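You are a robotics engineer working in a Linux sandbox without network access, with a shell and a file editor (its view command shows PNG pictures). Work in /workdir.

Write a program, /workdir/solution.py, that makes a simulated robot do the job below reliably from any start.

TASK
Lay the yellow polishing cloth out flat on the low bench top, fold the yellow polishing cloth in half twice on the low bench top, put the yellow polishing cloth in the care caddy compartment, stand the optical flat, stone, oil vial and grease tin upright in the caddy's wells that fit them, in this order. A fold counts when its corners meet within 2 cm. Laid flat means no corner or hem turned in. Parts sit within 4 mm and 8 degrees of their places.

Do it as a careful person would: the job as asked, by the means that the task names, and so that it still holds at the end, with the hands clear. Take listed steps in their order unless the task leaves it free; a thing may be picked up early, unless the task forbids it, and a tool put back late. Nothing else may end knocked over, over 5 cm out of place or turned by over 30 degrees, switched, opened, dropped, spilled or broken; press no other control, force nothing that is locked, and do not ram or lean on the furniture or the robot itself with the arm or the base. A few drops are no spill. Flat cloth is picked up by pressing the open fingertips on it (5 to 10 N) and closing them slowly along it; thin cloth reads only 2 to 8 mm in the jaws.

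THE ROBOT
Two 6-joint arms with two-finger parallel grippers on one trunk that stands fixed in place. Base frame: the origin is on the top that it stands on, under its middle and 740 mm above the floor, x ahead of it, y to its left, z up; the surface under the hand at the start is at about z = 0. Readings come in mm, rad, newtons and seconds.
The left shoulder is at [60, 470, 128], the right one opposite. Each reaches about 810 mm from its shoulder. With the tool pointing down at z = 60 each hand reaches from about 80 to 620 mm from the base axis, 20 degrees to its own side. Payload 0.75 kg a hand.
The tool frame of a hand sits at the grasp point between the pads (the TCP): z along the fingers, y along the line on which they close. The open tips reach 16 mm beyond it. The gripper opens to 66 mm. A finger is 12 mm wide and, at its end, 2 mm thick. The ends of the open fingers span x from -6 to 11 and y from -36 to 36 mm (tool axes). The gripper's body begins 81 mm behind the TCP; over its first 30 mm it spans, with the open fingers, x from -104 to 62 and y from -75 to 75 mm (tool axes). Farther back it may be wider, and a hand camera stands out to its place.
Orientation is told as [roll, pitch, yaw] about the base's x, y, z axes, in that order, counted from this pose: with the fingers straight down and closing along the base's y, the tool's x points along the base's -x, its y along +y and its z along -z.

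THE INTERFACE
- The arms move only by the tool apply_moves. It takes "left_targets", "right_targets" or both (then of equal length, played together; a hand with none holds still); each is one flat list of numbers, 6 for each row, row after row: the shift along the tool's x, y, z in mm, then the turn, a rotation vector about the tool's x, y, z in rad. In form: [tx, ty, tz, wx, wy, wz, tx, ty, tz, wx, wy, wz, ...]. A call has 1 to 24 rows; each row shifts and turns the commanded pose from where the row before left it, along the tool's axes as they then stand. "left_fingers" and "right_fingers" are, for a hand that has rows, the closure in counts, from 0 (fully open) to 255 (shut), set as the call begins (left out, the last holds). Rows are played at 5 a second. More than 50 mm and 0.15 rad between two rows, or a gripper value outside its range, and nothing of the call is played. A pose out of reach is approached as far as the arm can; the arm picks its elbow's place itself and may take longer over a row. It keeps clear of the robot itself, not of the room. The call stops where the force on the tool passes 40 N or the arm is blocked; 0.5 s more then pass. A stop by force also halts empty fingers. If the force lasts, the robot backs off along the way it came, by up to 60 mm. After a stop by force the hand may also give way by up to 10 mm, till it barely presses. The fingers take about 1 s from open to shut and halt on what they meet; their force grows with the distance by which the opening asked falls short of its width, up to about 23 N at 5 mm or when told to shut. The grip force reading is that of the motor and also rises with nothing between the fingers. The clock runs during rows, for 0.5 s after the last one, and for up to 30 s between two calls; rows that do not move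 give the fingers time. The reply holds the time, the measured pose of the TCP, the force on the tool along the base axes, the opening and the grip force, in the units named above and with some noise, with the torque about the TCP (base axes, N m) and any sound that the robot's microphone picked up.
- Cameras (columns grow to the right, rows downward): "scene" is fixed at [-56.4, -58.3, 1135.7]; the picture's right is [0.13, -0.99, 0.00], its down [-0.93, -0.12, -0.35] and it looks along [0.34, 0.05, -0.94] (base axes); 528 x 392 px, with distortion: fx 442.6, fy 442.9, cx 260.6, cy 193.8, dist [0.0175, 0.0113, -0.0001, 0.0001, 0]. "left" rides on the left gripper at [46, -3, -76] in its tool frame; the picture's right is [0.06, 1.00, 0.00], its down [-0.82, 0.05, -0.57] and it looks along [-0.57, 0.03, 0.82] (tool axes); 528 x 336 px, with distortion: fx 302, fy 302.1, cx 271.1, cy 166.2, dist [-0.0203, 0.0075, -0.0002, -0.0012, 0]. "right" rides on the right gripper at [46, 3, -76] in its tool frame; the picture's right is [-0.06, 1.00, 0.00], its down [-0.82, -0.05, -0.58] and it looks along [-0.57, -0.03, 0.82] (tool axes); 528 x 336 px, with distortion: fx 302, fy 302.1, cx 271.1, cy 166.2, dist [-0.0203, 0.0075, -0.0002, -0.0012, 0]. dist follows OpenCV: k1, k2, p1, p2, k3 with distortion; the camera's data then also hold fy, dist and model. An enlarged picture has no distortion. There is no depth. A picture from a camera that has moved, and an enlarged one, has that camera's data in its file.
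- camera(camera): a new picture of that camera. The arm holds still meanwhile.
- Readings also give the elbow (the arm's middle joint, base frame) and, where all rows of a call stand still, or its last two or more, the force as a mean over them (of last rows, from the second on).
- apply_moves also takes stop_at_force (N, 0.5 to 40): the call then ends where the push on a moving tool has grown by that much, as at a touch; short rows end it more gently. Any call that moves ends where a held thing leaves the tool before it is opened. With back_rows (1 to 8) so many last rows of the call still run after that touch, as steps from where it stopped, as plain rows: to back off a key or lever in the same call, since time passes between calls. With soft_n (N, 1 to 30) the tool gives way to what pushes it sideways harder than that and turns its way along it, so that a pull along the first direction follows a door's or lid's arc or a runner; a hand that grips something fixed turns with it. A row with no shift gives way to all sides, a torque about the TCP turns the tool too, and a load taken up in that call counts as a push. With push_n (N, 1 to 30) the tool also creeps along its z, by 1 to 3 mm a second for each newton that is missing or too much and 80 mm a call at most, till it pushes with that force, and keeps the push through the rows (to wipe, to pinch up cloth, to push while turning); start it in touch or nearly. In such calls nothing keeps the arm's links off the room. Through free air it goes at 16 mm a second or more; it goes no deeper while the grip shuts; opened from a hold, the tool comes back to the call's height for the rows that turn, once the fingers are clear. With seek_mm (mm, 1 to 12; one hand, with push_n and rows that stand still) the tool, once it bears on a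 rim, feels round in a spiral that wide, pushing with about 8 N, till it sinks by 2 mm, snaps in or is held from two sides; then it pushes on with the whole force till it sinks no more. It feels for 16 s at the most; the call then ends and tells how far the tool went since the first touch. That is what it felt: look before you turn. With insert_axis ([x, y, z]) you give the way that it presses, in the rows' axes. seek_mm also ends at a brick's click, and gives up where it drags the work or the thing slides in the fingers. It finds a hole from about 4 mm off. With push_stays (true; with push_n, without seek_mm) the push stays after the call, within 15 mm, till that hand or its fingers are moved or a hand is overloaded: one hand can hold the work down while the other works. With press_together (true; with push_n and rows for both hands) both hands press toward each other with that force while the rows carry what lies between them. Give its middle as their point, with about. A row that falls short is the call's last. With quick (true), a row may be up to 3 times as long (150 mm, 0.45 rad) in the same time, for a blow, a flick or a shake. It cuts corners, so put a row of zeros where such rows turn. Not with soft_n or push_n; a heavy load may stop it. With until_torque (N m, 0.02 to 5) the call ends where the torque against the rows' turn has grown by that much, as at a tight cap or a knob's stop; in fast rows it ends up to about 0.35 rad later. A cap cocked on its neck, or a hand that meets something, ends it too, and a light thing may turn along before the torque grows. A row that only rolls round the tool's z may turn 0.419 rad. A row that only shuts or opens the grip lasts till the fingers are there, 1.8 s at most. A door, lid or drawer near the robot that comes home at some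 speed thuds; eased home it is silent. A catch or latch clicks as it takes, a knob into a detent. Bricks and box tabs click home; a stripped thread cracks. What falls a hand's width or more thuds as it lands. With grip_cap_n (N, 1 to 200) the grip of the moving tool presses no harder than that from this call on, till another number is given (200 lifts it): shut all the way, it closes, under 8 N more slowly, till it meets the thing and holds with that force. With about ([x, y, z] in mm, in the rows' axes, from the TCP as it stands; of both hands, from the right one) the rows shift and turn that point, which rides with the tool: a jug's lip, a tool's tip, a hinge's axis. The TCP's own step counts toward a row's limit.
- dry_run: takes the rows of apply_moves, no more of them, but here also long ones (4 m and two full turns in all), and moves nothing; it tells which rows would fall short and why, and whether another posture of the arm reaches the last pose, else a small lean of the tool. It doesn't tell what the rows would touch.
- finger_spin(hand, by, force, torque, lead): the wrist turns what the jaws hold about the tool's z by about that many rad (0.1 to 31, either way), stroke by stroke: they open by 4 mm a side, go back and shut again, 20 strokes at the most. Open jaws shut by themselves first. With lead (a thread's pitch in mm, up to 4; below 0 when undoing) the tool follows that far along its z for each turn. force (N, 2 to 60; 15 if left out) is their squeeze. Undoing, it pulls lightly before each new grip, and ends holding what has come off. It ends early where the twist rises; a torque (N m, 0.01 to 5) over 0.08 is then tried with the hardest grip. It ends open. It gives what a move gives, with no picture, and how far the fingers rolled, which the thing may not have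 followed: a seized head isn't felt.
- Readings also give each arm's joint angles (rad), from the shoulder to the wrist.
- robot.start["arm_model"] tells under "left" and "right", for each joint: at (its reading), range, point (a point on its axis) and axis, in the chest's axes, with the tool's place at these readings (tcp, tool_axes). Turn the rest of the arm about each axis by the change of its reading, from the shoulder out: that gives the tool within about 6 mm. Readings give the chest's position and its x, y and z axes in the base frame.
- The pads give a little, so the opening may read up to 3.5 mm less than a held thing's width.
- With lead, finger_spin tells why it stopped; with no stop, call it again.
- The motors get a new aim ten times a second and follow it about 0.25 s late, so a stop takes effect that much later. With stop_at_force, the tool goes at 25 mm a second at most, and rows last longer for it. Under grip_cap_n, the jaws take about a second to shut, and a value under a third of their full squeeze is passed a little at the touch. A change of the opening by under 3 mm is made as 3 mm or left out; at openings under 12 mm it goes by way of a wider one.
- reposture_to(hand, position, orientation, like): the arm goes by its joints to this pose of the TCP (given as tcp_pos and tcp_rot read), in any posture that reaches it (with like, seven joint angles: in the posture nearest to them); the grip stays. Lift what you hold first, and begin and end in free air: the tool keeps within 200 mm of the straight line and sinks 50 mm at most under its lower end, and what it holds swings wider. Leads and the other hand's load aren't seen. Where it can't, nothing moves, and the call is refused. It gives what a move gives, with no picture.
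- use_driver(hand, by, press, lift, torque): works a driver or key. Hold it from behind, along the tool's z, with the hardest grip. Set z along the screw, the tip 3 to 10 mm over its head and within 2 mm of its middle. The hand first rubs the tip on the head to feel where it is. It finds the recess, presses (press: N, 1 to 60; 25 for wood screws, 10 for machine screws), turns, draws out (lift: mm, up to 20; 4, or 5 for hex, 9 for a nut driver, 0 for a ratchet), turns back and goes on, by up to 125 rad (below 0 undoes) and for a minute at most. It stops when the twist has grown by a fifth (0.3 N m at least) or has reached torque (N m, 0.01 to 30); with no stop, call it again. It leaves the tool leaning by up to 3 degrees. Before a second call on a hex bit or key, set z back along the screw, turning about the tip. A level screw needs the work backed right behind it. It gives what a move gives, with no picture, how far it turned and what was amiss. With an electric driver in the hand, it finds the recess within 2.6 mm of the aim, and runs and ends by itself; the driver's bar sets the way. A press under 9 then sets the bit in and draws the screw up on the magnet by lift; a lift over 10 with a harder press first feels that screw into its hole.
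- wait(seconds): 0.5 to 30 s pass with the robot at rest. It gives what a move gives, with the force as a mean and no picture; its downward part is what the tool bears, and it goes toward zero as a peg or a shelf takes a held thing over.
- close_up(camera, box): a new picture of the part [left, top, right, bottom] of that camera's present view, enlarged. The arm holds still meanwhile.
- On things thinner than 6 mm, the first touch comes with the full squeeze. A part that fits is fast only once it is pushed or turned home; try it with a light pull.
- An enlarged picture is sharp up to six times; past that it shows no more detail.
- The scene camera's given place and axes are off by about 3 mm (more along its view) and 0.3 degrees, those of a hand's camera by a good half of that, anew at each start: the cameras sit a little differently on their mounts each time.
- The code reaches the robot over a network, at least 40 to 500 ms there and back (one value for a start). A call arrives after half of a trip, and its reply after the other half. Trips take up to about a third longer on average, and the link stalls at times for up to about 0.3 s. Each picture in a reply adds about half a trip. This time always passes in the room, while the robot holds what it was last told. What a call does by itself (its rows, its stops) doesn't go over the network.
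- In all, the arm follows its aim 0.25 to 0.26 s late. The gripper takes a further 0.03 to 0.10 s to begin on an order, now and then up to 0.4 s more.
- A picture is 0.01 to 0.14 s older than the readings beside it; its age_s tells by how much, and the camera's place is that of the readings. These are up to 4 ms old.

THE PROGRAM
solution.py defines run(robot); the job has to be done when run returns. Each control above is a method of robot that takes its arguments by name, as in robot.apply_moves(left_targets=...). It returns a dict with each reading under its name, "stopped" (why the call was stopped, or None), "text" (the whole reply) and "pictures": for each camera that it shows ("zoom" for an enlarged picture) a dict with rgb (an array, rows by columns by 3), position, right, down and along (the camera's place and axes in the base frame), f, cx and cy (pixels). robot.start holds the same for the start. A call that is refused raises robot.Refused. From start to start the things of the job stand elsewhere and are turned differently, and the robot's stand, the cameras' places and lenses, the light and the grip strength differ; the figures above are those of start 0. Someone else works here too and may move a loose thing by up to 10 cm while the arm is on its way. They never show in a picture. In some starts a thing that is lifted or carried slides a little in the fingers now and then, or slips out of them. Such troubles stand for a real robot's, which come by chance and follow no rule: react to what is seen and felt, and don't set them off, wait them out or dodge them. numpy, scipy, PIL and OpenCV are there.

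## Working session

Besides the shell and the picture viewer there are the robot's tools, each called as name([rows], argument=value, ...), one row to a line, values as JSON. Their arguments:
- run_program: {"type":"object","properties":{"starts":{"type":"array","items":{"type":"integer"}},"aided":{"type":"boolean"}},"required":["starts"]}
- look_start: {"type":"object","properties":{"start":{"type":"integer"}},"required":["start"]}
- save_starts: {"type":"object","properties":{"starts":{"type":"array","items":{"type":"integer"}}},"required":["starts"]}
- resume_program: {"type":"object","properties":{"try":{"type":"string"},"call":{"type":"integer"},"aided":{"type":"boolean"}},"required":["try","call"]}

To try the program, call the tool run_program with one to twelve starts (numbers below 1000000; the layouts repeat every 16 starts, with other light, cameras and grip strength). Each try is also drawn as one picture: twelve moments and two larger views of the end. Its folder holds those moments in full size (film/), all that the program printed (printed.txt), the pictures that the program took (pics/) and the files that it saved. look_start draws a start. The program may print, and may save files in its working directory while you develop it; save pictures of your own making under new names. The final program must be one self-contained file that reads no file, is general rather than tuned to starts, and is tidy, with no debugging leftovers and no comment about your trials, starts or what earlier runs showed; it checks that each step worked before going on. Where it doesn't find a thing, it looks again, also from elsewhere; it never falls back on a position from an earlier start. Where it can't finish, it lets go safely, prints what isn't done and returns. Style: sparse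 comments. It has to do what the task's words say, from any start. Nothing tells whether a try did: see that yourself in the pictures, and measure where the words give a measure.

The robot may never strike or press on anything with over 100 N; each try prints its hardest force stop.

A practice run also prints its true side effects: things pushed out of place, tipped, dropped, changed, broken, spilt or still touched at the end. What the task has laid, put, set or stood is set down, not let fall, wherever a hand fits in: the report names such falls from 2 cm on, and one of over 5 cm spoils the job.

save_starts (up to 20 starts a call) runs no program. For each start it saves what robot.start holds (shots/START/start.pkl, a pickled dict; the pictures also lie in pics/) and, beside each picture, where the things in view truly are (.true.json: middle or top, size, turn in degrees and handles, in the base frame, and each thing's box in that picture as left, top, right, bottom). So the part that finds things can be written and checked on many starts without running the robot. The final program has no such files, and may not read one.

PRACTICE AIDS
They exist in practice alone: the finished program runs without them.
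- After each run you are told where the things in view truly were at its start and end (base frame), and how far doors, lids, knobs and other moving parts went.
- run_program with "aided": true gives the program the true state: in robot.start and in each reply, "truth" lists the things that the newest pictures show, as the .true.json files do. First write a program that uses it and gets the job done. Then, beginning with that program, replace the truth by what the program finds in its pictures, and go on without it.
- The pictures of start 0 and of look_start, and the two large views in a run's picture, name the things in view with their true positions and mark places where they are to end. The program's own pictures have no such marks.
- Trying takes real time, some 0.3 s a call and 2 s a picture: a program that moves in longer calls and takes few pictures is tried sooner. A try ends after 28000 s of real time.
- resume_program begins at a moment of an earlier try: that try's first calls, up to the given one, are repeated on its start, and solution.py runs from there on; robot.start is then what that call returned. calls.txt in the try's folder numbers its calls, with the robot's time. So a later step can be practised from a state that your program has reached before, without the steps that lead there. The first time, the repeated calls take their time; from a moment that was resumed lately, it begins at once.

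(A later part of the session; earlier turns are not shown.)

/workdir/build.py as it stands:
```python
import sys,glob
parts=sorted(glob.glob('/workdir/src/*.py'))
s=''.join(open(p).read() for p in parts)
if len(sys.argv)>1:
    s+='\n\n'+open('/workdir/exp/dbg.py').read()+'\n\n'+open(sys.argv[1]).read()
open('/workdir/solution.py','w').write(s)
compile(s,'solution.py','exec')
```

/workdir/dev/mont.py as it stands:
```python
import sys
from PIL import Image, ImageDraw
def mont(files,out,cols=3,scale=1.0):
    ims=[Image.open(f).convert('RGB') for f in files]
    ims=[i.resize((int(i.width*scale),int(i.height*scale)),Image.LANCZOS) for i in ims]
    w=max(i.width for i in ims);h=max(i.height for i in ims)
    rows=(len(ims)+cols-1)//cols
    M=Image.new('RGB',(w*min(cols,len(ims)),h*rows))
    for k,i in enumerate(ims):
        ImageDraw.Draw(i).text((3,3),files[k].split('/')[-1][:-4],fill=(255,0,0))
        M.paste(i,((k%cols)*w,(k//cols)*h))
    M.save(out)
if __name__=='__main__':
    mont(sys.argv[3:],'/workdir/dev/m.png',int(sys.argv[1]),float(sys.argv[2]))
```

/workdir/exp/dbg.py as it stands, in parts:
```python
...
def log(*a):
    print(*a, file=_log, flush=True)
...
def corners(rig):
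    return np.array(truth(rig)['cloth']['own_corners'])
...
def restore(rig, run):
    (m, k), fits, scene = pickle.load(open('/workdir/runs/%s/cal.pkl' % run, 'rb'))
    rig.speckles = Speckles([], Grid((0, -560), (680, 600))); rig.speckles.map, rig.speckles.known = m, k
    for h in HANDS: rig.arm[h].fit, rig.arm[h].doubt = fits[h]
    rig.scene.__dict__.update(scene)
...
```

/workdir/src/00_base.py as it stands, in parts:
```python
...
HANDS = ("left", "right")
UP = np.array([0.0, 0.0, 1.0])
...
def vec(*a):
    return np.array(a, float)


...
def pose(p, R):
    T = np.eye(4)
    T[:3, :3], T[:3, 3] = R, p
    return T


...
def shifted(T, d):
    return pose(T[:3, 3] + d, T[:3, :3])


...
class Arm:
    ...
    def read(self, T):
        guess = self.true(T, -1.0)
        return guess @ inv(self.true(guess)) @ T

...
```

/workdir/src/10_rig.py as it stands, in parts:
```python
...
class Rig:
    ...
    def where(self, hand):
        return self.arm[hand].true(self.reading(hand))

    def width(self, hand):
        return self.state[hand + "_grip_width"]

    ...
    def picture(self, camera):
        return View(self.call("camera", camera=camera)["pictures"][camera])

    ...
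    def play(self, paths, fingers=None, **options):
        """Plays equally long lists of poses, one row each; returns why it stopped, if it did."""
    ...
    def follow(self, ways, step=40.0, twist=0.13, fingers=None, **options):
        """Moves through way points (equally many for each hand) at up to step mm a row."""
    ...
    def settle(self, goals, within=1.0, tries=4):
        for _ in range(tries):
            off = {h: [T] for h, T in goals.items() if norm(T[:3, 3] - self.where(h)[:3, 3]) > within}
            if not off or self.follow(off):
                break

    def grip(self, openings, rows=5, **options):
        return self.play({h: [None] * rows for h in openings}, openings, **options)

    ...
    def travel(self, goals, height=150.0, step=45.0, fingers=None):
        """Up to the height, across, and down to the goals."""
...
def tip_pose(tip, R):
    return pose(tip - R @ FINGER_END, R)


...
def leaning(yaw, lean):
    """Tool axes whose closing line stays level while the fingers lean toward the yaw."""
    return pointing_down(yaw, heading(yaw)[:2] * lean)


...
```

resume_program(try="015_start0", call=207, aided=true)

```text
start 0: the program crashed; ended at 558 s after 56 calls; force stops 0; side effects: ck cloth is still touched; picture: runs/023_start0/film.png
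truly, at the start (base frame, mm): yellow polishing cloth middle [420.0, 336.0, 20.0], its own corners [[476.0, 338.0, 1.0], [420.0, 444.0, 16.0], [404.0, 343.0, 84.0], [357.0, 239.0, 1.0]], 24% lying open; low bench top top [230.0, -200.0, 0.0], turned 90.0 degrees; care caddy compartment top [417.0, -125.0, 5.0], turned 161.0 degrees; wooden care caddy middle [405.0, -158.0, 11.0], turned 161.0 degrees; round optical flat middle [302.0, 496.0, 34.0], turned -50.0 degrees; red deburring stone middle [232.0, 338.0, 35.0], turned 44.0 degrees; small oil vial middle [245.0, 252.0, 54.0], turned 174.0 degrees; small grease tin middle [267.0, 402.0, 36.0], turned 88.0 degrees; grey care kit board middle [266.0, 375.0, 9.0], turned 88.0 degrees
truly, at the end (base frame, mm): yellow polishing cloth middle [325.0, 19.0, 4.0], its own corners [[471.0, 103.0, 3.0], [184.0, 90.0, 2.0], [206.0, 107.0, 1.0], [456.0, 106.0, 2.0]], 48% lying open; care caddy compartment top [417.0, -425.0, 5.0], turned 161.0 degrees; wooden care caddy middle [405.0, -458.0, 11.0], turned 161.0 degrees; round optical flat middle [302.0, 496.0, 34.0], turned -50.0 degrees; red deburring stone middle [232.0, 338.0, 35.0], turned 44.0 degrees; small oil vial middle [245.0, 252.0, 54.0], turned 174.0 degrees; small grease tin middle [267.0, 402.0, 36.0], turned 88.0 degrees; grey care kit board middle [266.0, 375.0, 9.0], turned 88.0 degrees
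Traceback (most recent call last):
  File "solution.py", line 1079, in run
    rig.follow({h:[shifted(T,8*UP)]},10); rig.grip({h:40},3); rig.follow({h:[shifted(T,70*UP)]},20)
                                                              ~~~~~~~~~~^^^^^^^^^^^^^^^^^^^^^^^^^^^
  File "solution.py", line 390, in follow
    return self.play(paths, fingers, **options)
           ~~~~~~~~~^^^^^^^^^^^^^^^^^^^^^^^^^^^
  File "solution.py", line 1039, in _checked
    s = _play(self, paths, fingers, **o)
  File "solution.py", line 365, in play
    raise Failed("the %s hand cannot reach %s" % (hand, T[:3, 3].round()))
<run_path>.Failed: the right hand cannot reach [295.  63.  86.]
```

```bash
cd /workdir && grep -v SHORT runs/023_start0/log.txt; python3 dev/mont.py 2 1 runs/023_start0/s?.png
```

```text
0 (56, 5, 'fast', 14) [[501, 59, 3], [182, 54, 1], [177, 57, 2], [489, 63, 2]]
   f 7.5 widths [10.8, 10.6] [-26  47  53 -30]
1 (56, 5, 'slow', 14) [[497, 83, 3], [179, 80, 1], [178, 83, 3], [482, 87, 2]]
   f 6.0 widths [10.4, 10.0] [-22  21  46 -22]
```

View /workdir/dev/m.png

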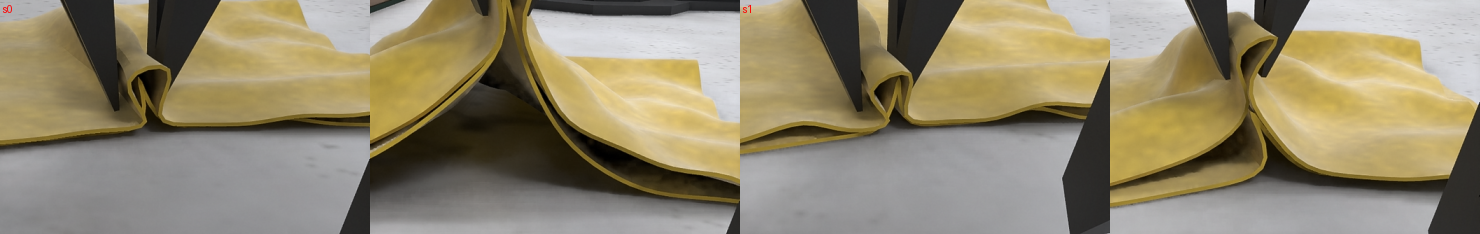

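```bash
cd /workdir
cat > exp/e19.py <<'E'
def press(rig,goals,opening,push,height=100):
    rig.travel({h: shifted(T, 45 * UP) for h, T in goals.items()}, height, fingers={h: opening for h in goals})
    near = {h: shifted(T, 11 * UP) for h, T in goals.items()}
    rig.follow({h: [T] for h, T in near.items()}, 15)
    rig.settle(near, 1.5, 1)
    rig.play({h: [None] * 6 for h in goals}, push_n=push)
def run(robot):
    rig=Rig(robot); restore(rig,'009_start0')
    for k,(opening,push,mode,inset,dx) in enumerate(eval(open('/workdir/exp/var.txt').read())):
        rig.picture('scene'); C=corners(rig); x=C[:,0].mean()+dx
        y=min(np.interp(x,C[[1,0],0],C[[1,0],1]),np.interp(x,C[[2,3],0],C[[2,3],1]))-2
        goals={'left':tip_pose(vec(x,y-inset,0),leaning(math.pi/2,0)),'right':tip_pose(vec(x,y-147,0),leaning(-math.pi/2,0))}
        press(rig,goals,opening,push); ws=[]
        W=lambda:ws.append([rig.width(h) for h in HANDS])
        rig.grip({h:0 for h in HANDS},5,push_n=push); W()
        if mode:
            rig.grip({h:14 for h in HANDS},2,push_n=push)
            rig.follow({h:[shifted(T,22*UP)] for h,T in goals.items()},10)
            rig.grip({h:mode for h in HANDS},3)
            rig.play({h: [None] * 5 for h in goals}, push_n=push)
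            rig.grip({h:0 for h in HANDS},5,push_n=push); W()
        rig.follow({h:[shifted(T,50*UP)] for h,T in goals.items()},10); rig.follow({h:[shifted(T,70*UP)] for h,T in goals.items()},10); W()
        rig.picture('scene'); D=(corners(rig)-C).astype(int)
        log(k,(opening,push,mode,inset,dx),'len',(C[[0,3],0]-C[[1,2],0]).tolist(),'w',ws,'bottom',D[[1,0],0],'top',D[[2,3],0],'dy',D[:,1])
        rig.follow({h:[shifted(T,14*UP)] for h,T in goals.items()},10); rig.grip({h:36 for h in HANDS},3); rig.follow({h:[shifted(T,100*UP)] for h,T in goals.items()},25)
        rig.picture('scene'); C=corners(rig); y=C[:,1].mean()-78
        goals={'left':tip_pose(vec(C[1:3,0].max()+22,y,0),leaning(-math.pi/2,0)),'right':tip_pose(vec(C[[0,3],0].min()-22,y,0),leaning(math.pi/2,0))}
        press(rig,goals,0,5,160)
        gap=(316-44)-(goals['right'][0,3]-goals['left'][0,3])+16
        rig.follow({h:[shifted(rig.where(h),vec(s*gap/2+338-C[:,0].mean(),-20-y,0))] for h,s in zip(HANDS,(-1,1))},10,push_n=5)
        rig.follow({h:[shifted(rig.where(h),120*UP)] for h in HANDS},25)
        rig.travel({'left':pose(vec(300,120,160),leaning(0,0)),'right':pose(vec(330,-160,160),leaning(0,0))},160)
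E
echo "[(48,7,0,14,0),(48,7,0,14,-45),(48,7,0,14,40),(44,7,0,14,-20),(44,7,0,14,25),(48,7,36,14,-60),(48,7,36,14,5),(66,7,36,14,-30),(66,7,36,14,50),(48,12,0,14,15)]" > exp/var.txt; python3 build.py exp/e19.py
```

```text
(no output)
```

resume_program(try="015_start0", call=207, aided=true)

```text
start 0: the program crashed; ended at 502 s after 16 calls; force stops 0; side effects: none; picture: runs/024_start0/film.png
truly, at the start (base frame, mm): yellow polishing cloth middle [420.0, 336.0, 20.0], its own corners [[476.0, 338.0, 1.0], [420.0, 444.0, 16.0], [404.0, 343.0, 84.0], [357.0, 239.0, 1.0]], 24% lying open; low bench top top [230.0, -200.0, 0.0], turned 90.0 degrees; care caddy compartment top [417.0, -125.0, 5.0], turned 161.0 degrees; wooden care caddy middle [405.0, -158.0, 11.0], turned 161.0 degrees; round optical flat middle [302.0, 496.0, 34.0], turned -50.0 degrees; red deburring stone middle [232.0, 338.0, 35.0], turned 44.0 degrees; small oil vial middle [245.0, 252.0, 54.0], turned 174.0 degrees; small grease tin middle [267.0, 402.0, 36.0], turned 88.0 degrees; grey care kit board middle [266.0, 375.0, 9.0], turned 88.0 degrees
truly, at the end (base frame, mm): yellow polishing cloth middle [331.0, -13.0, 7.0], its own corners [[462.0, 53.0, 3.0], [231.0, 63.0, 1.0], [229.0, 66.0, 3.0], [438.0, 61.0, 2.0]], 37% lying open; low bench top top [230.0, -200.0, 0.0], turned 90.0 degrees; care caddy compartment top [417.0, -425.0, 5.0], turned 161.0 degrees; wooden care caddy middle [405.0, -458.0, 11.0], turned 161.0 degrees; round optical flat middle [302.0, 496.0, 34.0], turned -50.0 degrees; red deburring stone middle [232.0, 338.0, 35.0], turned 44.0 degrees; small oil vial middle [245.0, 252.0, 54.0], turned 174.0 degrees; small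 grease tin middle [267.0, 402.0, 36.0], turned 88.0 degrees; grey care kit board middle [266.0, 375.0, 9.0], turned 88.0 degrees
Traceback (most recent call last):
  File "solution.py", line 1074, in run
    press(rig,goals,0,5,160)
    ~~~~~^^^^^^^^^^^^^^^^^^^
  File "solution.py", line 1048, in press
    rig.travel({h: shifted(T, 45 * UP) for h, T in goals.items()}, height, fingers={h: opening for h in goals})
    ~~~~~~~~~~^^^^^^^^^^^^^^^^^^^^^^^^^^^^^^^^^^^^^^^^^^^^^^^^^^^^^^^^^^^^^^^^^^^^^^^^^^^^^^^^^^^^^^^^^^^^^^^^^
  File "solution.py", line 437, in travel
    raise Failed("the %s hand did not get to its place (%s)" % (hand, stopped))
<run_path>.Failed: the left hand did not get to its place (None)
```

```bash
cd /workdir && grep -v SHORT runs/024_start0/log.txt
```

```text
0 (48, 7, 0, 14, 0) len [319.0, 312.0] w [[3.8, 3.4], [2.8, 3.2]] bottom [ 48 -42] top [ 51 -55] dy [-5  9  8 -2]
```

```bash
cd /workdir && ls -la src exp dev && wc -l src/*.py exp/*.py && cat src/00_base.py
```

```text
dev:
total 8796
drwxr-xr-x 2 agent agent    4096 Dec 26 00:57 .
drwxr-xr-x 9 agent agent    4096 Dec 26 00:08 ..
-rw-r--r-- 1 agent agent    1243 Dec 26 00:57 halo.py
-rw-r--r-- 1 agent agent     851 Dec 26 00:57 lib.py
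-rw-r--r-- 1 agent agent  366896 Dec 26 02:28 m.png
-rw-r--r-- 1 agent agent 2124433 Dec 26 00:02 m0.png
-rw-r--r-- 1 agent agent 2044255 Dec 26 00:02 m1.png
-rw-r--r-- 1 agent agent 2166296 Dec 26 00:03 m2.png
-rw-r--r-- 1 agent agent 2241104 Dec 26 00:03 m3.png
-rw-r--r-- 1 agent agent     649 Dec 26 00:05 mont.py
-rw-r--r-- 1 agent agent     474 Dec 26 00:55 raw.py
-rw-r--r-- 1 agent agent     962 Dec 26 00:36 t_cad.py
-rw-r--r-- 1 agent agent    1012 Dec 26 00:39 t_cad2.py
-rw-r--r-- 1 agent agent     752 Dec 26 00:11 t_cal.py
-rw-r--r-- 1 agent agent    2936 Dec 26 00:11 t_cal2.py
-rw-r--r-- 1 agent agent    1527 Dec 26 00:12 t_cal3.py
-rw-r--r-- 1 agent agent    1698 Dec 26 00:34 t_free.py
-rw-r--r-- 1 agent agent     417 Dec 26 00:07 t_kin.py

exp:
total 88
drwxr-xr-x 2 agent agent 4096 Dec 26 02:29 .
drwxr-xr-x 9 agent agent 4096 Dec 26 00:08 ..
-rw-r--r-- 1 agent agent 3657 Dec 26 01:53 dbg.py
-rw-r--r-- 1 agent agent 1747 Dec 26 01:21 e10.py
-rw-r--r-- 1 agent agent 2708 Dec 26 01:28 e11.py
-rw-r--r-- 1 agent agent 2328 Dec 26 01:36 e12.py
-rw-r--r-- 1 agent agent 2913 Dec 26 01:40 e13.py
-rw-r--r-- 1 agent agent 1512 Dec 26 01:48 e14.py
-rw-r--r-- 1 agent agent 3737 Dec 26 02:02 e15.py
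-rw-r--r-- 1 agent agent  975 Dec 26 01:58 e16.py
-rw-r--r-- 1 agent agent 3628 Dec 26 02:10 e17.py
-rw-r--r-- 1 agent agent 2561 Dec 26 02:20 e18.py
-rw-r--r-- 1 agent agent 2423 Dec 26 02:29 e19.py
-rw-r--r-- 1 agent agent 2012 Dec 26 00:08 e2.py
-rw-r--r-- 1 agent agent 1613 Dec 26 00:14 e3.py
-rw-r--r-- 1 agent agent 1964 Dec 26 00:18 e4.py
-rw-r--r-- 1 agent agent  955 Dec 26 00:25 e5.py
-rw-r--r-- 1 agent agent 1155 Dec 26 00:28 e6.py
-rw-r--r-- 1 agent agent  697 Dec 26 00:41 e7.py
-rw-r--r-- 1 agent agent  569 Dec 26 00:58 e8.py
-rw-r--r-- 1 agent agent 2395 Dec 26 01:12 e9.py
-rw-r--r-- 1 agent agent  159 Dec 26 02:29 var.txt

src:
total 64
drwxr-xr-x 2 agent agent  4096 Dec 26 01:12 .
drwxr-xr-x 9 agent agent  4096 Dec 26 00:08 ..
-rw-r--r-- 1 agent agent 10395 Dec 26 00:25 00_base.py
-rw-r--r-- 1 agent agent  9531 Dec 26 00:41 10_rig.py
-rw-r--r-- 1 agent agent 11089 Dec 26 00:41 20_see.py
-rw-r--r-- 1 agent agent  4750 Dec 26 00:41 30_job.py
-rw-r--r-- 1 agent agent  8208 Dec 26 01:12 40_cloth.py
  266 src/00_base.py
  204 src/10_rig.py
  238 src/20_see.py
  104 src/30_job.py
  164 src/40_cloth.py
   66 exp/dbg.py
   34 exp/e10.py
   48 exp/e11.py
   37 exp/e12.py
   46 exp/e13.py
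   26 exp/e14.py
   56 exp/e15.py
   16 exp/e16.py
   51 exp/e17.py
   38 exp/e18.py
   32 exp/e19.py
   38 exp/e2.py
   31 exp/e3.py
   29 exp/e4.py
   21 exp/e5.py
   19 exp/e6.py
   18 exp/e7.py
   14 exp/e8.py
   41 exp/e9.py
 1637 total
import math

import cv2
import numpy as np
from scipy import ndimage, optimize
from scipy.spatial.transform import Rotation

HANDS = ("left", "right")
UP = np.array([0.0, 0.0, 1.0])
DOWN_AXES = np.diag([-1.0, 1.0, -1.0])
FULL_OPEN = 66.0
FINGER_END = np.array([2.5, 0.0, 16.0])


class Failed(Exception):
    pass


# ---------------------------------------------------------------- geometry

def vec(*a):
    return np.array(a, float)


def norm(v):
    return float(np.linalg.norm(v))


def unit(v):
    return np.asarray(v, float) / max(norm(v), 1e-9)


def at(p, z):
    return vec(p[0], p[1], z)


def heading(a):
    return vec(math.cos(a), math.sin(a), 0.0)


def bearing(v):
    return math.atan2(v[1], v[0])


def wrap(a, period=2 * math.pi):
    return (a + period / 2) % period - period / 2


def turn(v):
    return cv2.Rodrigues(np.asarray(v, float))[0]


def turn_of(R):
    return Rotation.from_matrix(R).as_rotvec()


def pose(p, R):
    T = np.eye(4)
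    T[:3, :3], T[:3, 3] = R, p
    return T


def inv(T):
    return pose(-T[:3, :3].T @ T[:3, 3], T[:3, :3].T)


def apply(T, P):
    return np.asarray(P, float) @ T[:3, :3].T + T[:3, 3]


def shifted(T, d):
    return pose(T[:3, 3] + d, T[:3, :3])


def pointing_down(yaw=0.0, lean=(0.0, 0.0)):
    """Tool axes turned by yaw, the fingers then leaning toward the level vector lean (rad)."""
    return turn([lean[1], -lean[0], 0.0]) @ turn([0.0, 0.0, yaw]) @ DOWN_AXES


def between(A, B, s):
    w = turn_of(A[:3, :3].T @ B[:3, :3])
    return pose(A[:3, 3] + s * (B[:3, 3] - A[:3, 3]), A[:3, :3] @ turn(s * w))


# ---------------------------------------------------------------- cameras

class View:
    def __init__(self, pic):
        self.rgb = np.ascontiguousarray(pic["rgb"])
        self.h, self.w = self.rgb.shape[:2]
        self.K = np.array([[pic["f"], 0, pic["cx"]], [0, pic.get("fy", pic["f"]), pic["cy"]], [0, 0, 1.0]])
        if pic.get("dist") is not None:
            self.rgb = cv2.undistort(self.rgb, self.K, np.asarray(pic["dist"], float))
        u, _, v = np.linalg.svd(np.column_stack([pic["right"], pic["down"], pic["along"]]))
        self.T = pose(pic["position"], u @ v)

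    @property
    def eye(self):
        return self.T[:3, 3]

    def project(self, P):
        c = (np.asarray(P, float) - self.eye) @ self.T[:3, :3]
        return (c / np.maximum(c[..., 2:], 1e-3) @ self.K.T)[..., :2]

    def rays(self, uv):
        uv = np.asarray(uv, float)
        return np.concatenate([uv, np.ones(uv.shape[:-1] + (1,))], -1) @ np.linalg.inv(self.K).T @ self.T[:3, :3].T

    def on_level(self, uv, z=0.0):
        d = self.rays(uv)
        return self.eye + d * ((z - self.eye[2]) / np.minimum(d[..., 2:], -1e-3))

    def homography(self, z=0.0):
        R = self.T[:3, :3].T
        return self.K @ np.column_stack([R[:, 0], R[:, 1], R @ (z * UP - self.eye)])


class Grid:
    """A top view: rows run along x, columns along y."""

    def __init__(self, lo, hi, cell=1.0):
        self.lo, self.cell = np.array(lo[:2], float), cell
        self.shape = tuple(int(n) for n in np.ceil((np.array(hi[:2]) - self.lo) / cell))
        self.A = np.array([[0, cell, self.lo[0]], [cell, 0, self.lo[1]], [0, 0, 1.0]])

    def to_world(self, cr):
        return np.asarray(cr, float)[..., ::-1] * self.cell + self.lo

    def to_cell(self, P):
        return ((np.asarray(P, float)[..., :2] - self.lo) / self.cell)[..., ::-1]

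    def points(self):
        return self.to_world(np.stack(np.meshgrid(np.arange(self.shape[1]), np.arange(self.shape[0])), -1))

    def warp(self, view, image, z=0.0):
        return cv2.warpPerspective(image, view.homography(z) @ self.A, self.shape[::-1],
                                   flags=cv2.INTER_LINEAR | cv2.WARP_INVERSE_MAP)

    def sample(self, image, P, outside=0.0):
        cr = self.to_cell(P)
        return ndimage.map_coordinates(image, [cr[..., 1], cr[..., 0]], order=1, cval=outside, output=float)

    def fill(self, polygon, image=None):
        image = np.zeros(self.shape, np.uint8) if image is None else image
        return cv2.fillPoly(image, [np.round(self.to_cell(polygon) * 8).astype(np.int32)], 1, shift=3)


def disc(radius):
    n = 2 * int(round(radius)) + 1
    return cv2.getStructuringElement(cv2.MORPH_ELLIPSE, (n, n))


class Speckles:
    """The bench top's grain as the scene camera sees it; a hand camera finds its place on it."""

    def __init__(self, views, grid):
        self.grid = grid
        self.map, self.known = np.zeros(grid.shape, np.float32), np.zeros(grid.shape, bool)
        for view in views:
            grain, ok = self.grain(view, grid, view.rgb)
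            self.map[ok] = grain[ok]
            self.known |= ok

    @staticmethod
    def grain(view, grid, rgb):
        top = grid.warp(view, rgb).astype(np.float32)
        grey = top.mean(2) + 1
        if not (grey > 5).any():
            return np.zeros(grid.shape, np.float32), np.zeros(grid.shape, bool)
        ok = (grey > 0.55 * np.percentile(grey[grey > 5], 85)) & (np.ptp(top, axis=2) < 0.3 * grey)
        d = np.dstack([grid.points() - view.eye[:2], np.full(grid.shape, -view.eye[2])])
        ok &= (d @ view.T[:3, 2] > 10) & ((d * d).sum(2) < 2.2 * view.eye[2] * view.K[0, 0])
        ok = cv2.erode(ok.astype(np.uint8), np.ones((13, 13), np.uint8)) > 0
        level = np.log(grey)
        fine = cv2.GaussianBlur(level, (0, 0), 0.9) - cv2.GaussianBlur(level, (0, 0), 2.5)
        return np.clip(fine, -0.06, 0.06) * ok, ok

    def matches(self, view, reach, half=18):
        """Rows of (x, y as the view places a patch; x, y where it lies on the map)."""
        c = self.grid.to_cell(view.on_level([view.w / 2, view.h / 4]))[::-1].round().astype(int)
        lo, hi = np.maximum(c - 260, 0), np.minimum(c + 260, self.grid.shape)
        if (hi - lo).min() < 2 * (half + reach) + 2:
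            return np.zeros((0, 4))
        part = np.s_[lo[0]:hi[0], lo[1]:hi[1]]
        grid = Grid(self.grid.lo + lo, self.grid.lo + hi - 0.5)
        grain, ok = self.grain(view, grid, cv2.GaussianBlur(view.rgb, (0, 0), 0.8))
        ground, span = self.map[part], half + reach
        cover = cv2.blur((ok & self.known[part]).astype(np.float32), (2 * half, 2 * half))
        found = []
        for r, c in np.argwhere(cover[span:-span:12, span:-span:12] > 0.6) * 12 + span:
            s = cv2.matchTemplate(ground[r - span:r + span, c - span:c + span],
                                  grain[r - half:r + half, c - half:c + half], cv2.TM_CCOEFF_NORMED)
            _, best, _, (j, i) = cv2.minMaxLoc(s)
            if best > 0.45 and 0 < i < 2 * reach and 0 < j < 2 * reach:
                peak = lambda a, b: 0.5 * (a - b) / (a - 2 * best + b - 1e-9)
                move = vec(j - reach + peak(s[i, j - 1], s[i, j + 1]), i - reach + peak(s[i - 1, j], s[i + 1, j]))
                found.append([*grid.to_world([c, r]), *grid.to_world(move + [c, r])])
        return np.array(found).reshape(-1, 4)


# ---------------------------------------------------------------- arms

class Arm:
    """Kinematics, and a fitted model of where the hand truly is when it reads a pose."""
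    JOINTS = [0, 1, 3, 4, 5, 6]
    SPREAD = np.r_[0.01, 0.01, 0.01, 0.04, 0.04, 0.04, [3.0] * 3, [0.005] * 3, [1.5] * 3, [0.004] * 3]

    def __init__(self, model, chest):
        pick = lambda key: np.array([model[key][j] for j in self.JOINTS], float)
        q, points = pick("at"), pick("point") + chest
        self.limits, self.side, self.shoulder = pick("range"), pick("axis")[0][2], points[1]
        upper = points[2] - self.shoulder
        self.upper, self.fore = norm(upper), norm(points[4] - points[2])
        self.hand = norm(model["tcp"] + chest - points[4])
        self.crook = math.atan2(upper @ heading(self.side * q[0]), upper[2]) - q[1]
        self.fit, self.doubt = np.zeros(len(self.SPREAD)), np.eye(len(self.SPREAD))

    def inverse(self, T):
        """Joint angles (elbow up, wrist bent down), and their axes and places."""
        wrist = T[:3, 3] - self.hand * T[:3, 2]
        w = wrist - self.shoulder
        d = np.clip(norm(w), 60.0, self.upper + self.fore - 0.01)
        swing = bearing(w)
        lift = math.atan2(math.hypot(w[0], w[1]), w[2])
        lift -= math.acos((self.upper ** 2 + d * d - self.fore ** 2) / (2 * self.upper * d))
        bend = math.pi - math.acos((self.upper ** 2 + self.fore ** 2 - d * d) / (2 * self.upper * self.fore))
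        F = turn([0, 0, swing]) @ turn([0, lift + bend, 0])
        M = F.T @ T[:3, :3]
        roll, twist = math.atan2(M[1, 2], M[0, 2]), math.atan2(M[2, 1], -M[2, 0])
        pitch = math.acos(max(-1.0, min(1.0, M[2, 2])))
        q = vec(self.side * swing, lift - self.crook, bend + self.crook, self.side * roll, pitch, self.side * twist)
        axes = np.array([UP, F[:, 1], F[:, 1], F[:, 2], F @ heading(roll + math.pi / 2), T[:3, 2]])
        return q, axes, np.array([self.shoulder, self.shoulder, wrist - self.fore * F[:, 2], wrist, wrist, wrist])

    def margin(self, T):
        """How far (rad) a pose is from joint ends, a stretched elbow and a straight wrist."""
        q = self.inverse(T)[0]
        ends = min(np.min(q - self.limits[:, 0]), np.min(self.limits[:, 1] - q))
        return float(min(ends - 0.05, q[2] - self.crook - 0.35, q[4] - 0.2, 2.0 - abs(q[3]), 1.9 - abs(q[0])))

    def sensitivity(self, T):
        _, axes, points = self.inverse(T)
        p, R, E, O = T[:3, 3], T[:3, :3], np.eye(3), np.zeros((3, 3))
        return np.block([[np.cross(axes, p - points).T, E, np.cross(E, p).T, R, O], [axes.T, O, E, O, R]]) * self.SPREAD

    def true(self, T, sign=1.0):
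        e = sign * self.sensitivity(T) @ self.fit
        return pose(T[:3, 3] + e[:3], turn(e[3:]) @ T[:3, :3])

    def read(self, T):
        guess = self.true(T, -1.0)
        return guess @ inv(self.true(guess)) @ T

    def learn(self, T, error, spread):
        J = self.sensitivity(T)
        S = J @ self.doubt @ J.T + spread + np.diag([0.5 ** 2] * 3 + [0.002 ** 2] * 3)
        miss = error - J @ self.fit
        if miss @ np.linalg.solve(S, miss) > 60:
            return False
        gain = self.doubt @ J.T @ np.linalg.inv(S)
        self.fit, self.doubt = self.fit + gain @ miss, self.doubt - gain @ J @ self.doubt
        return True

    def uncertainty(self, T):
        J = self.sensitivity(T)[:3]
        return math.sqrt(np.trace(J @ self.doubt @ J.T))
```

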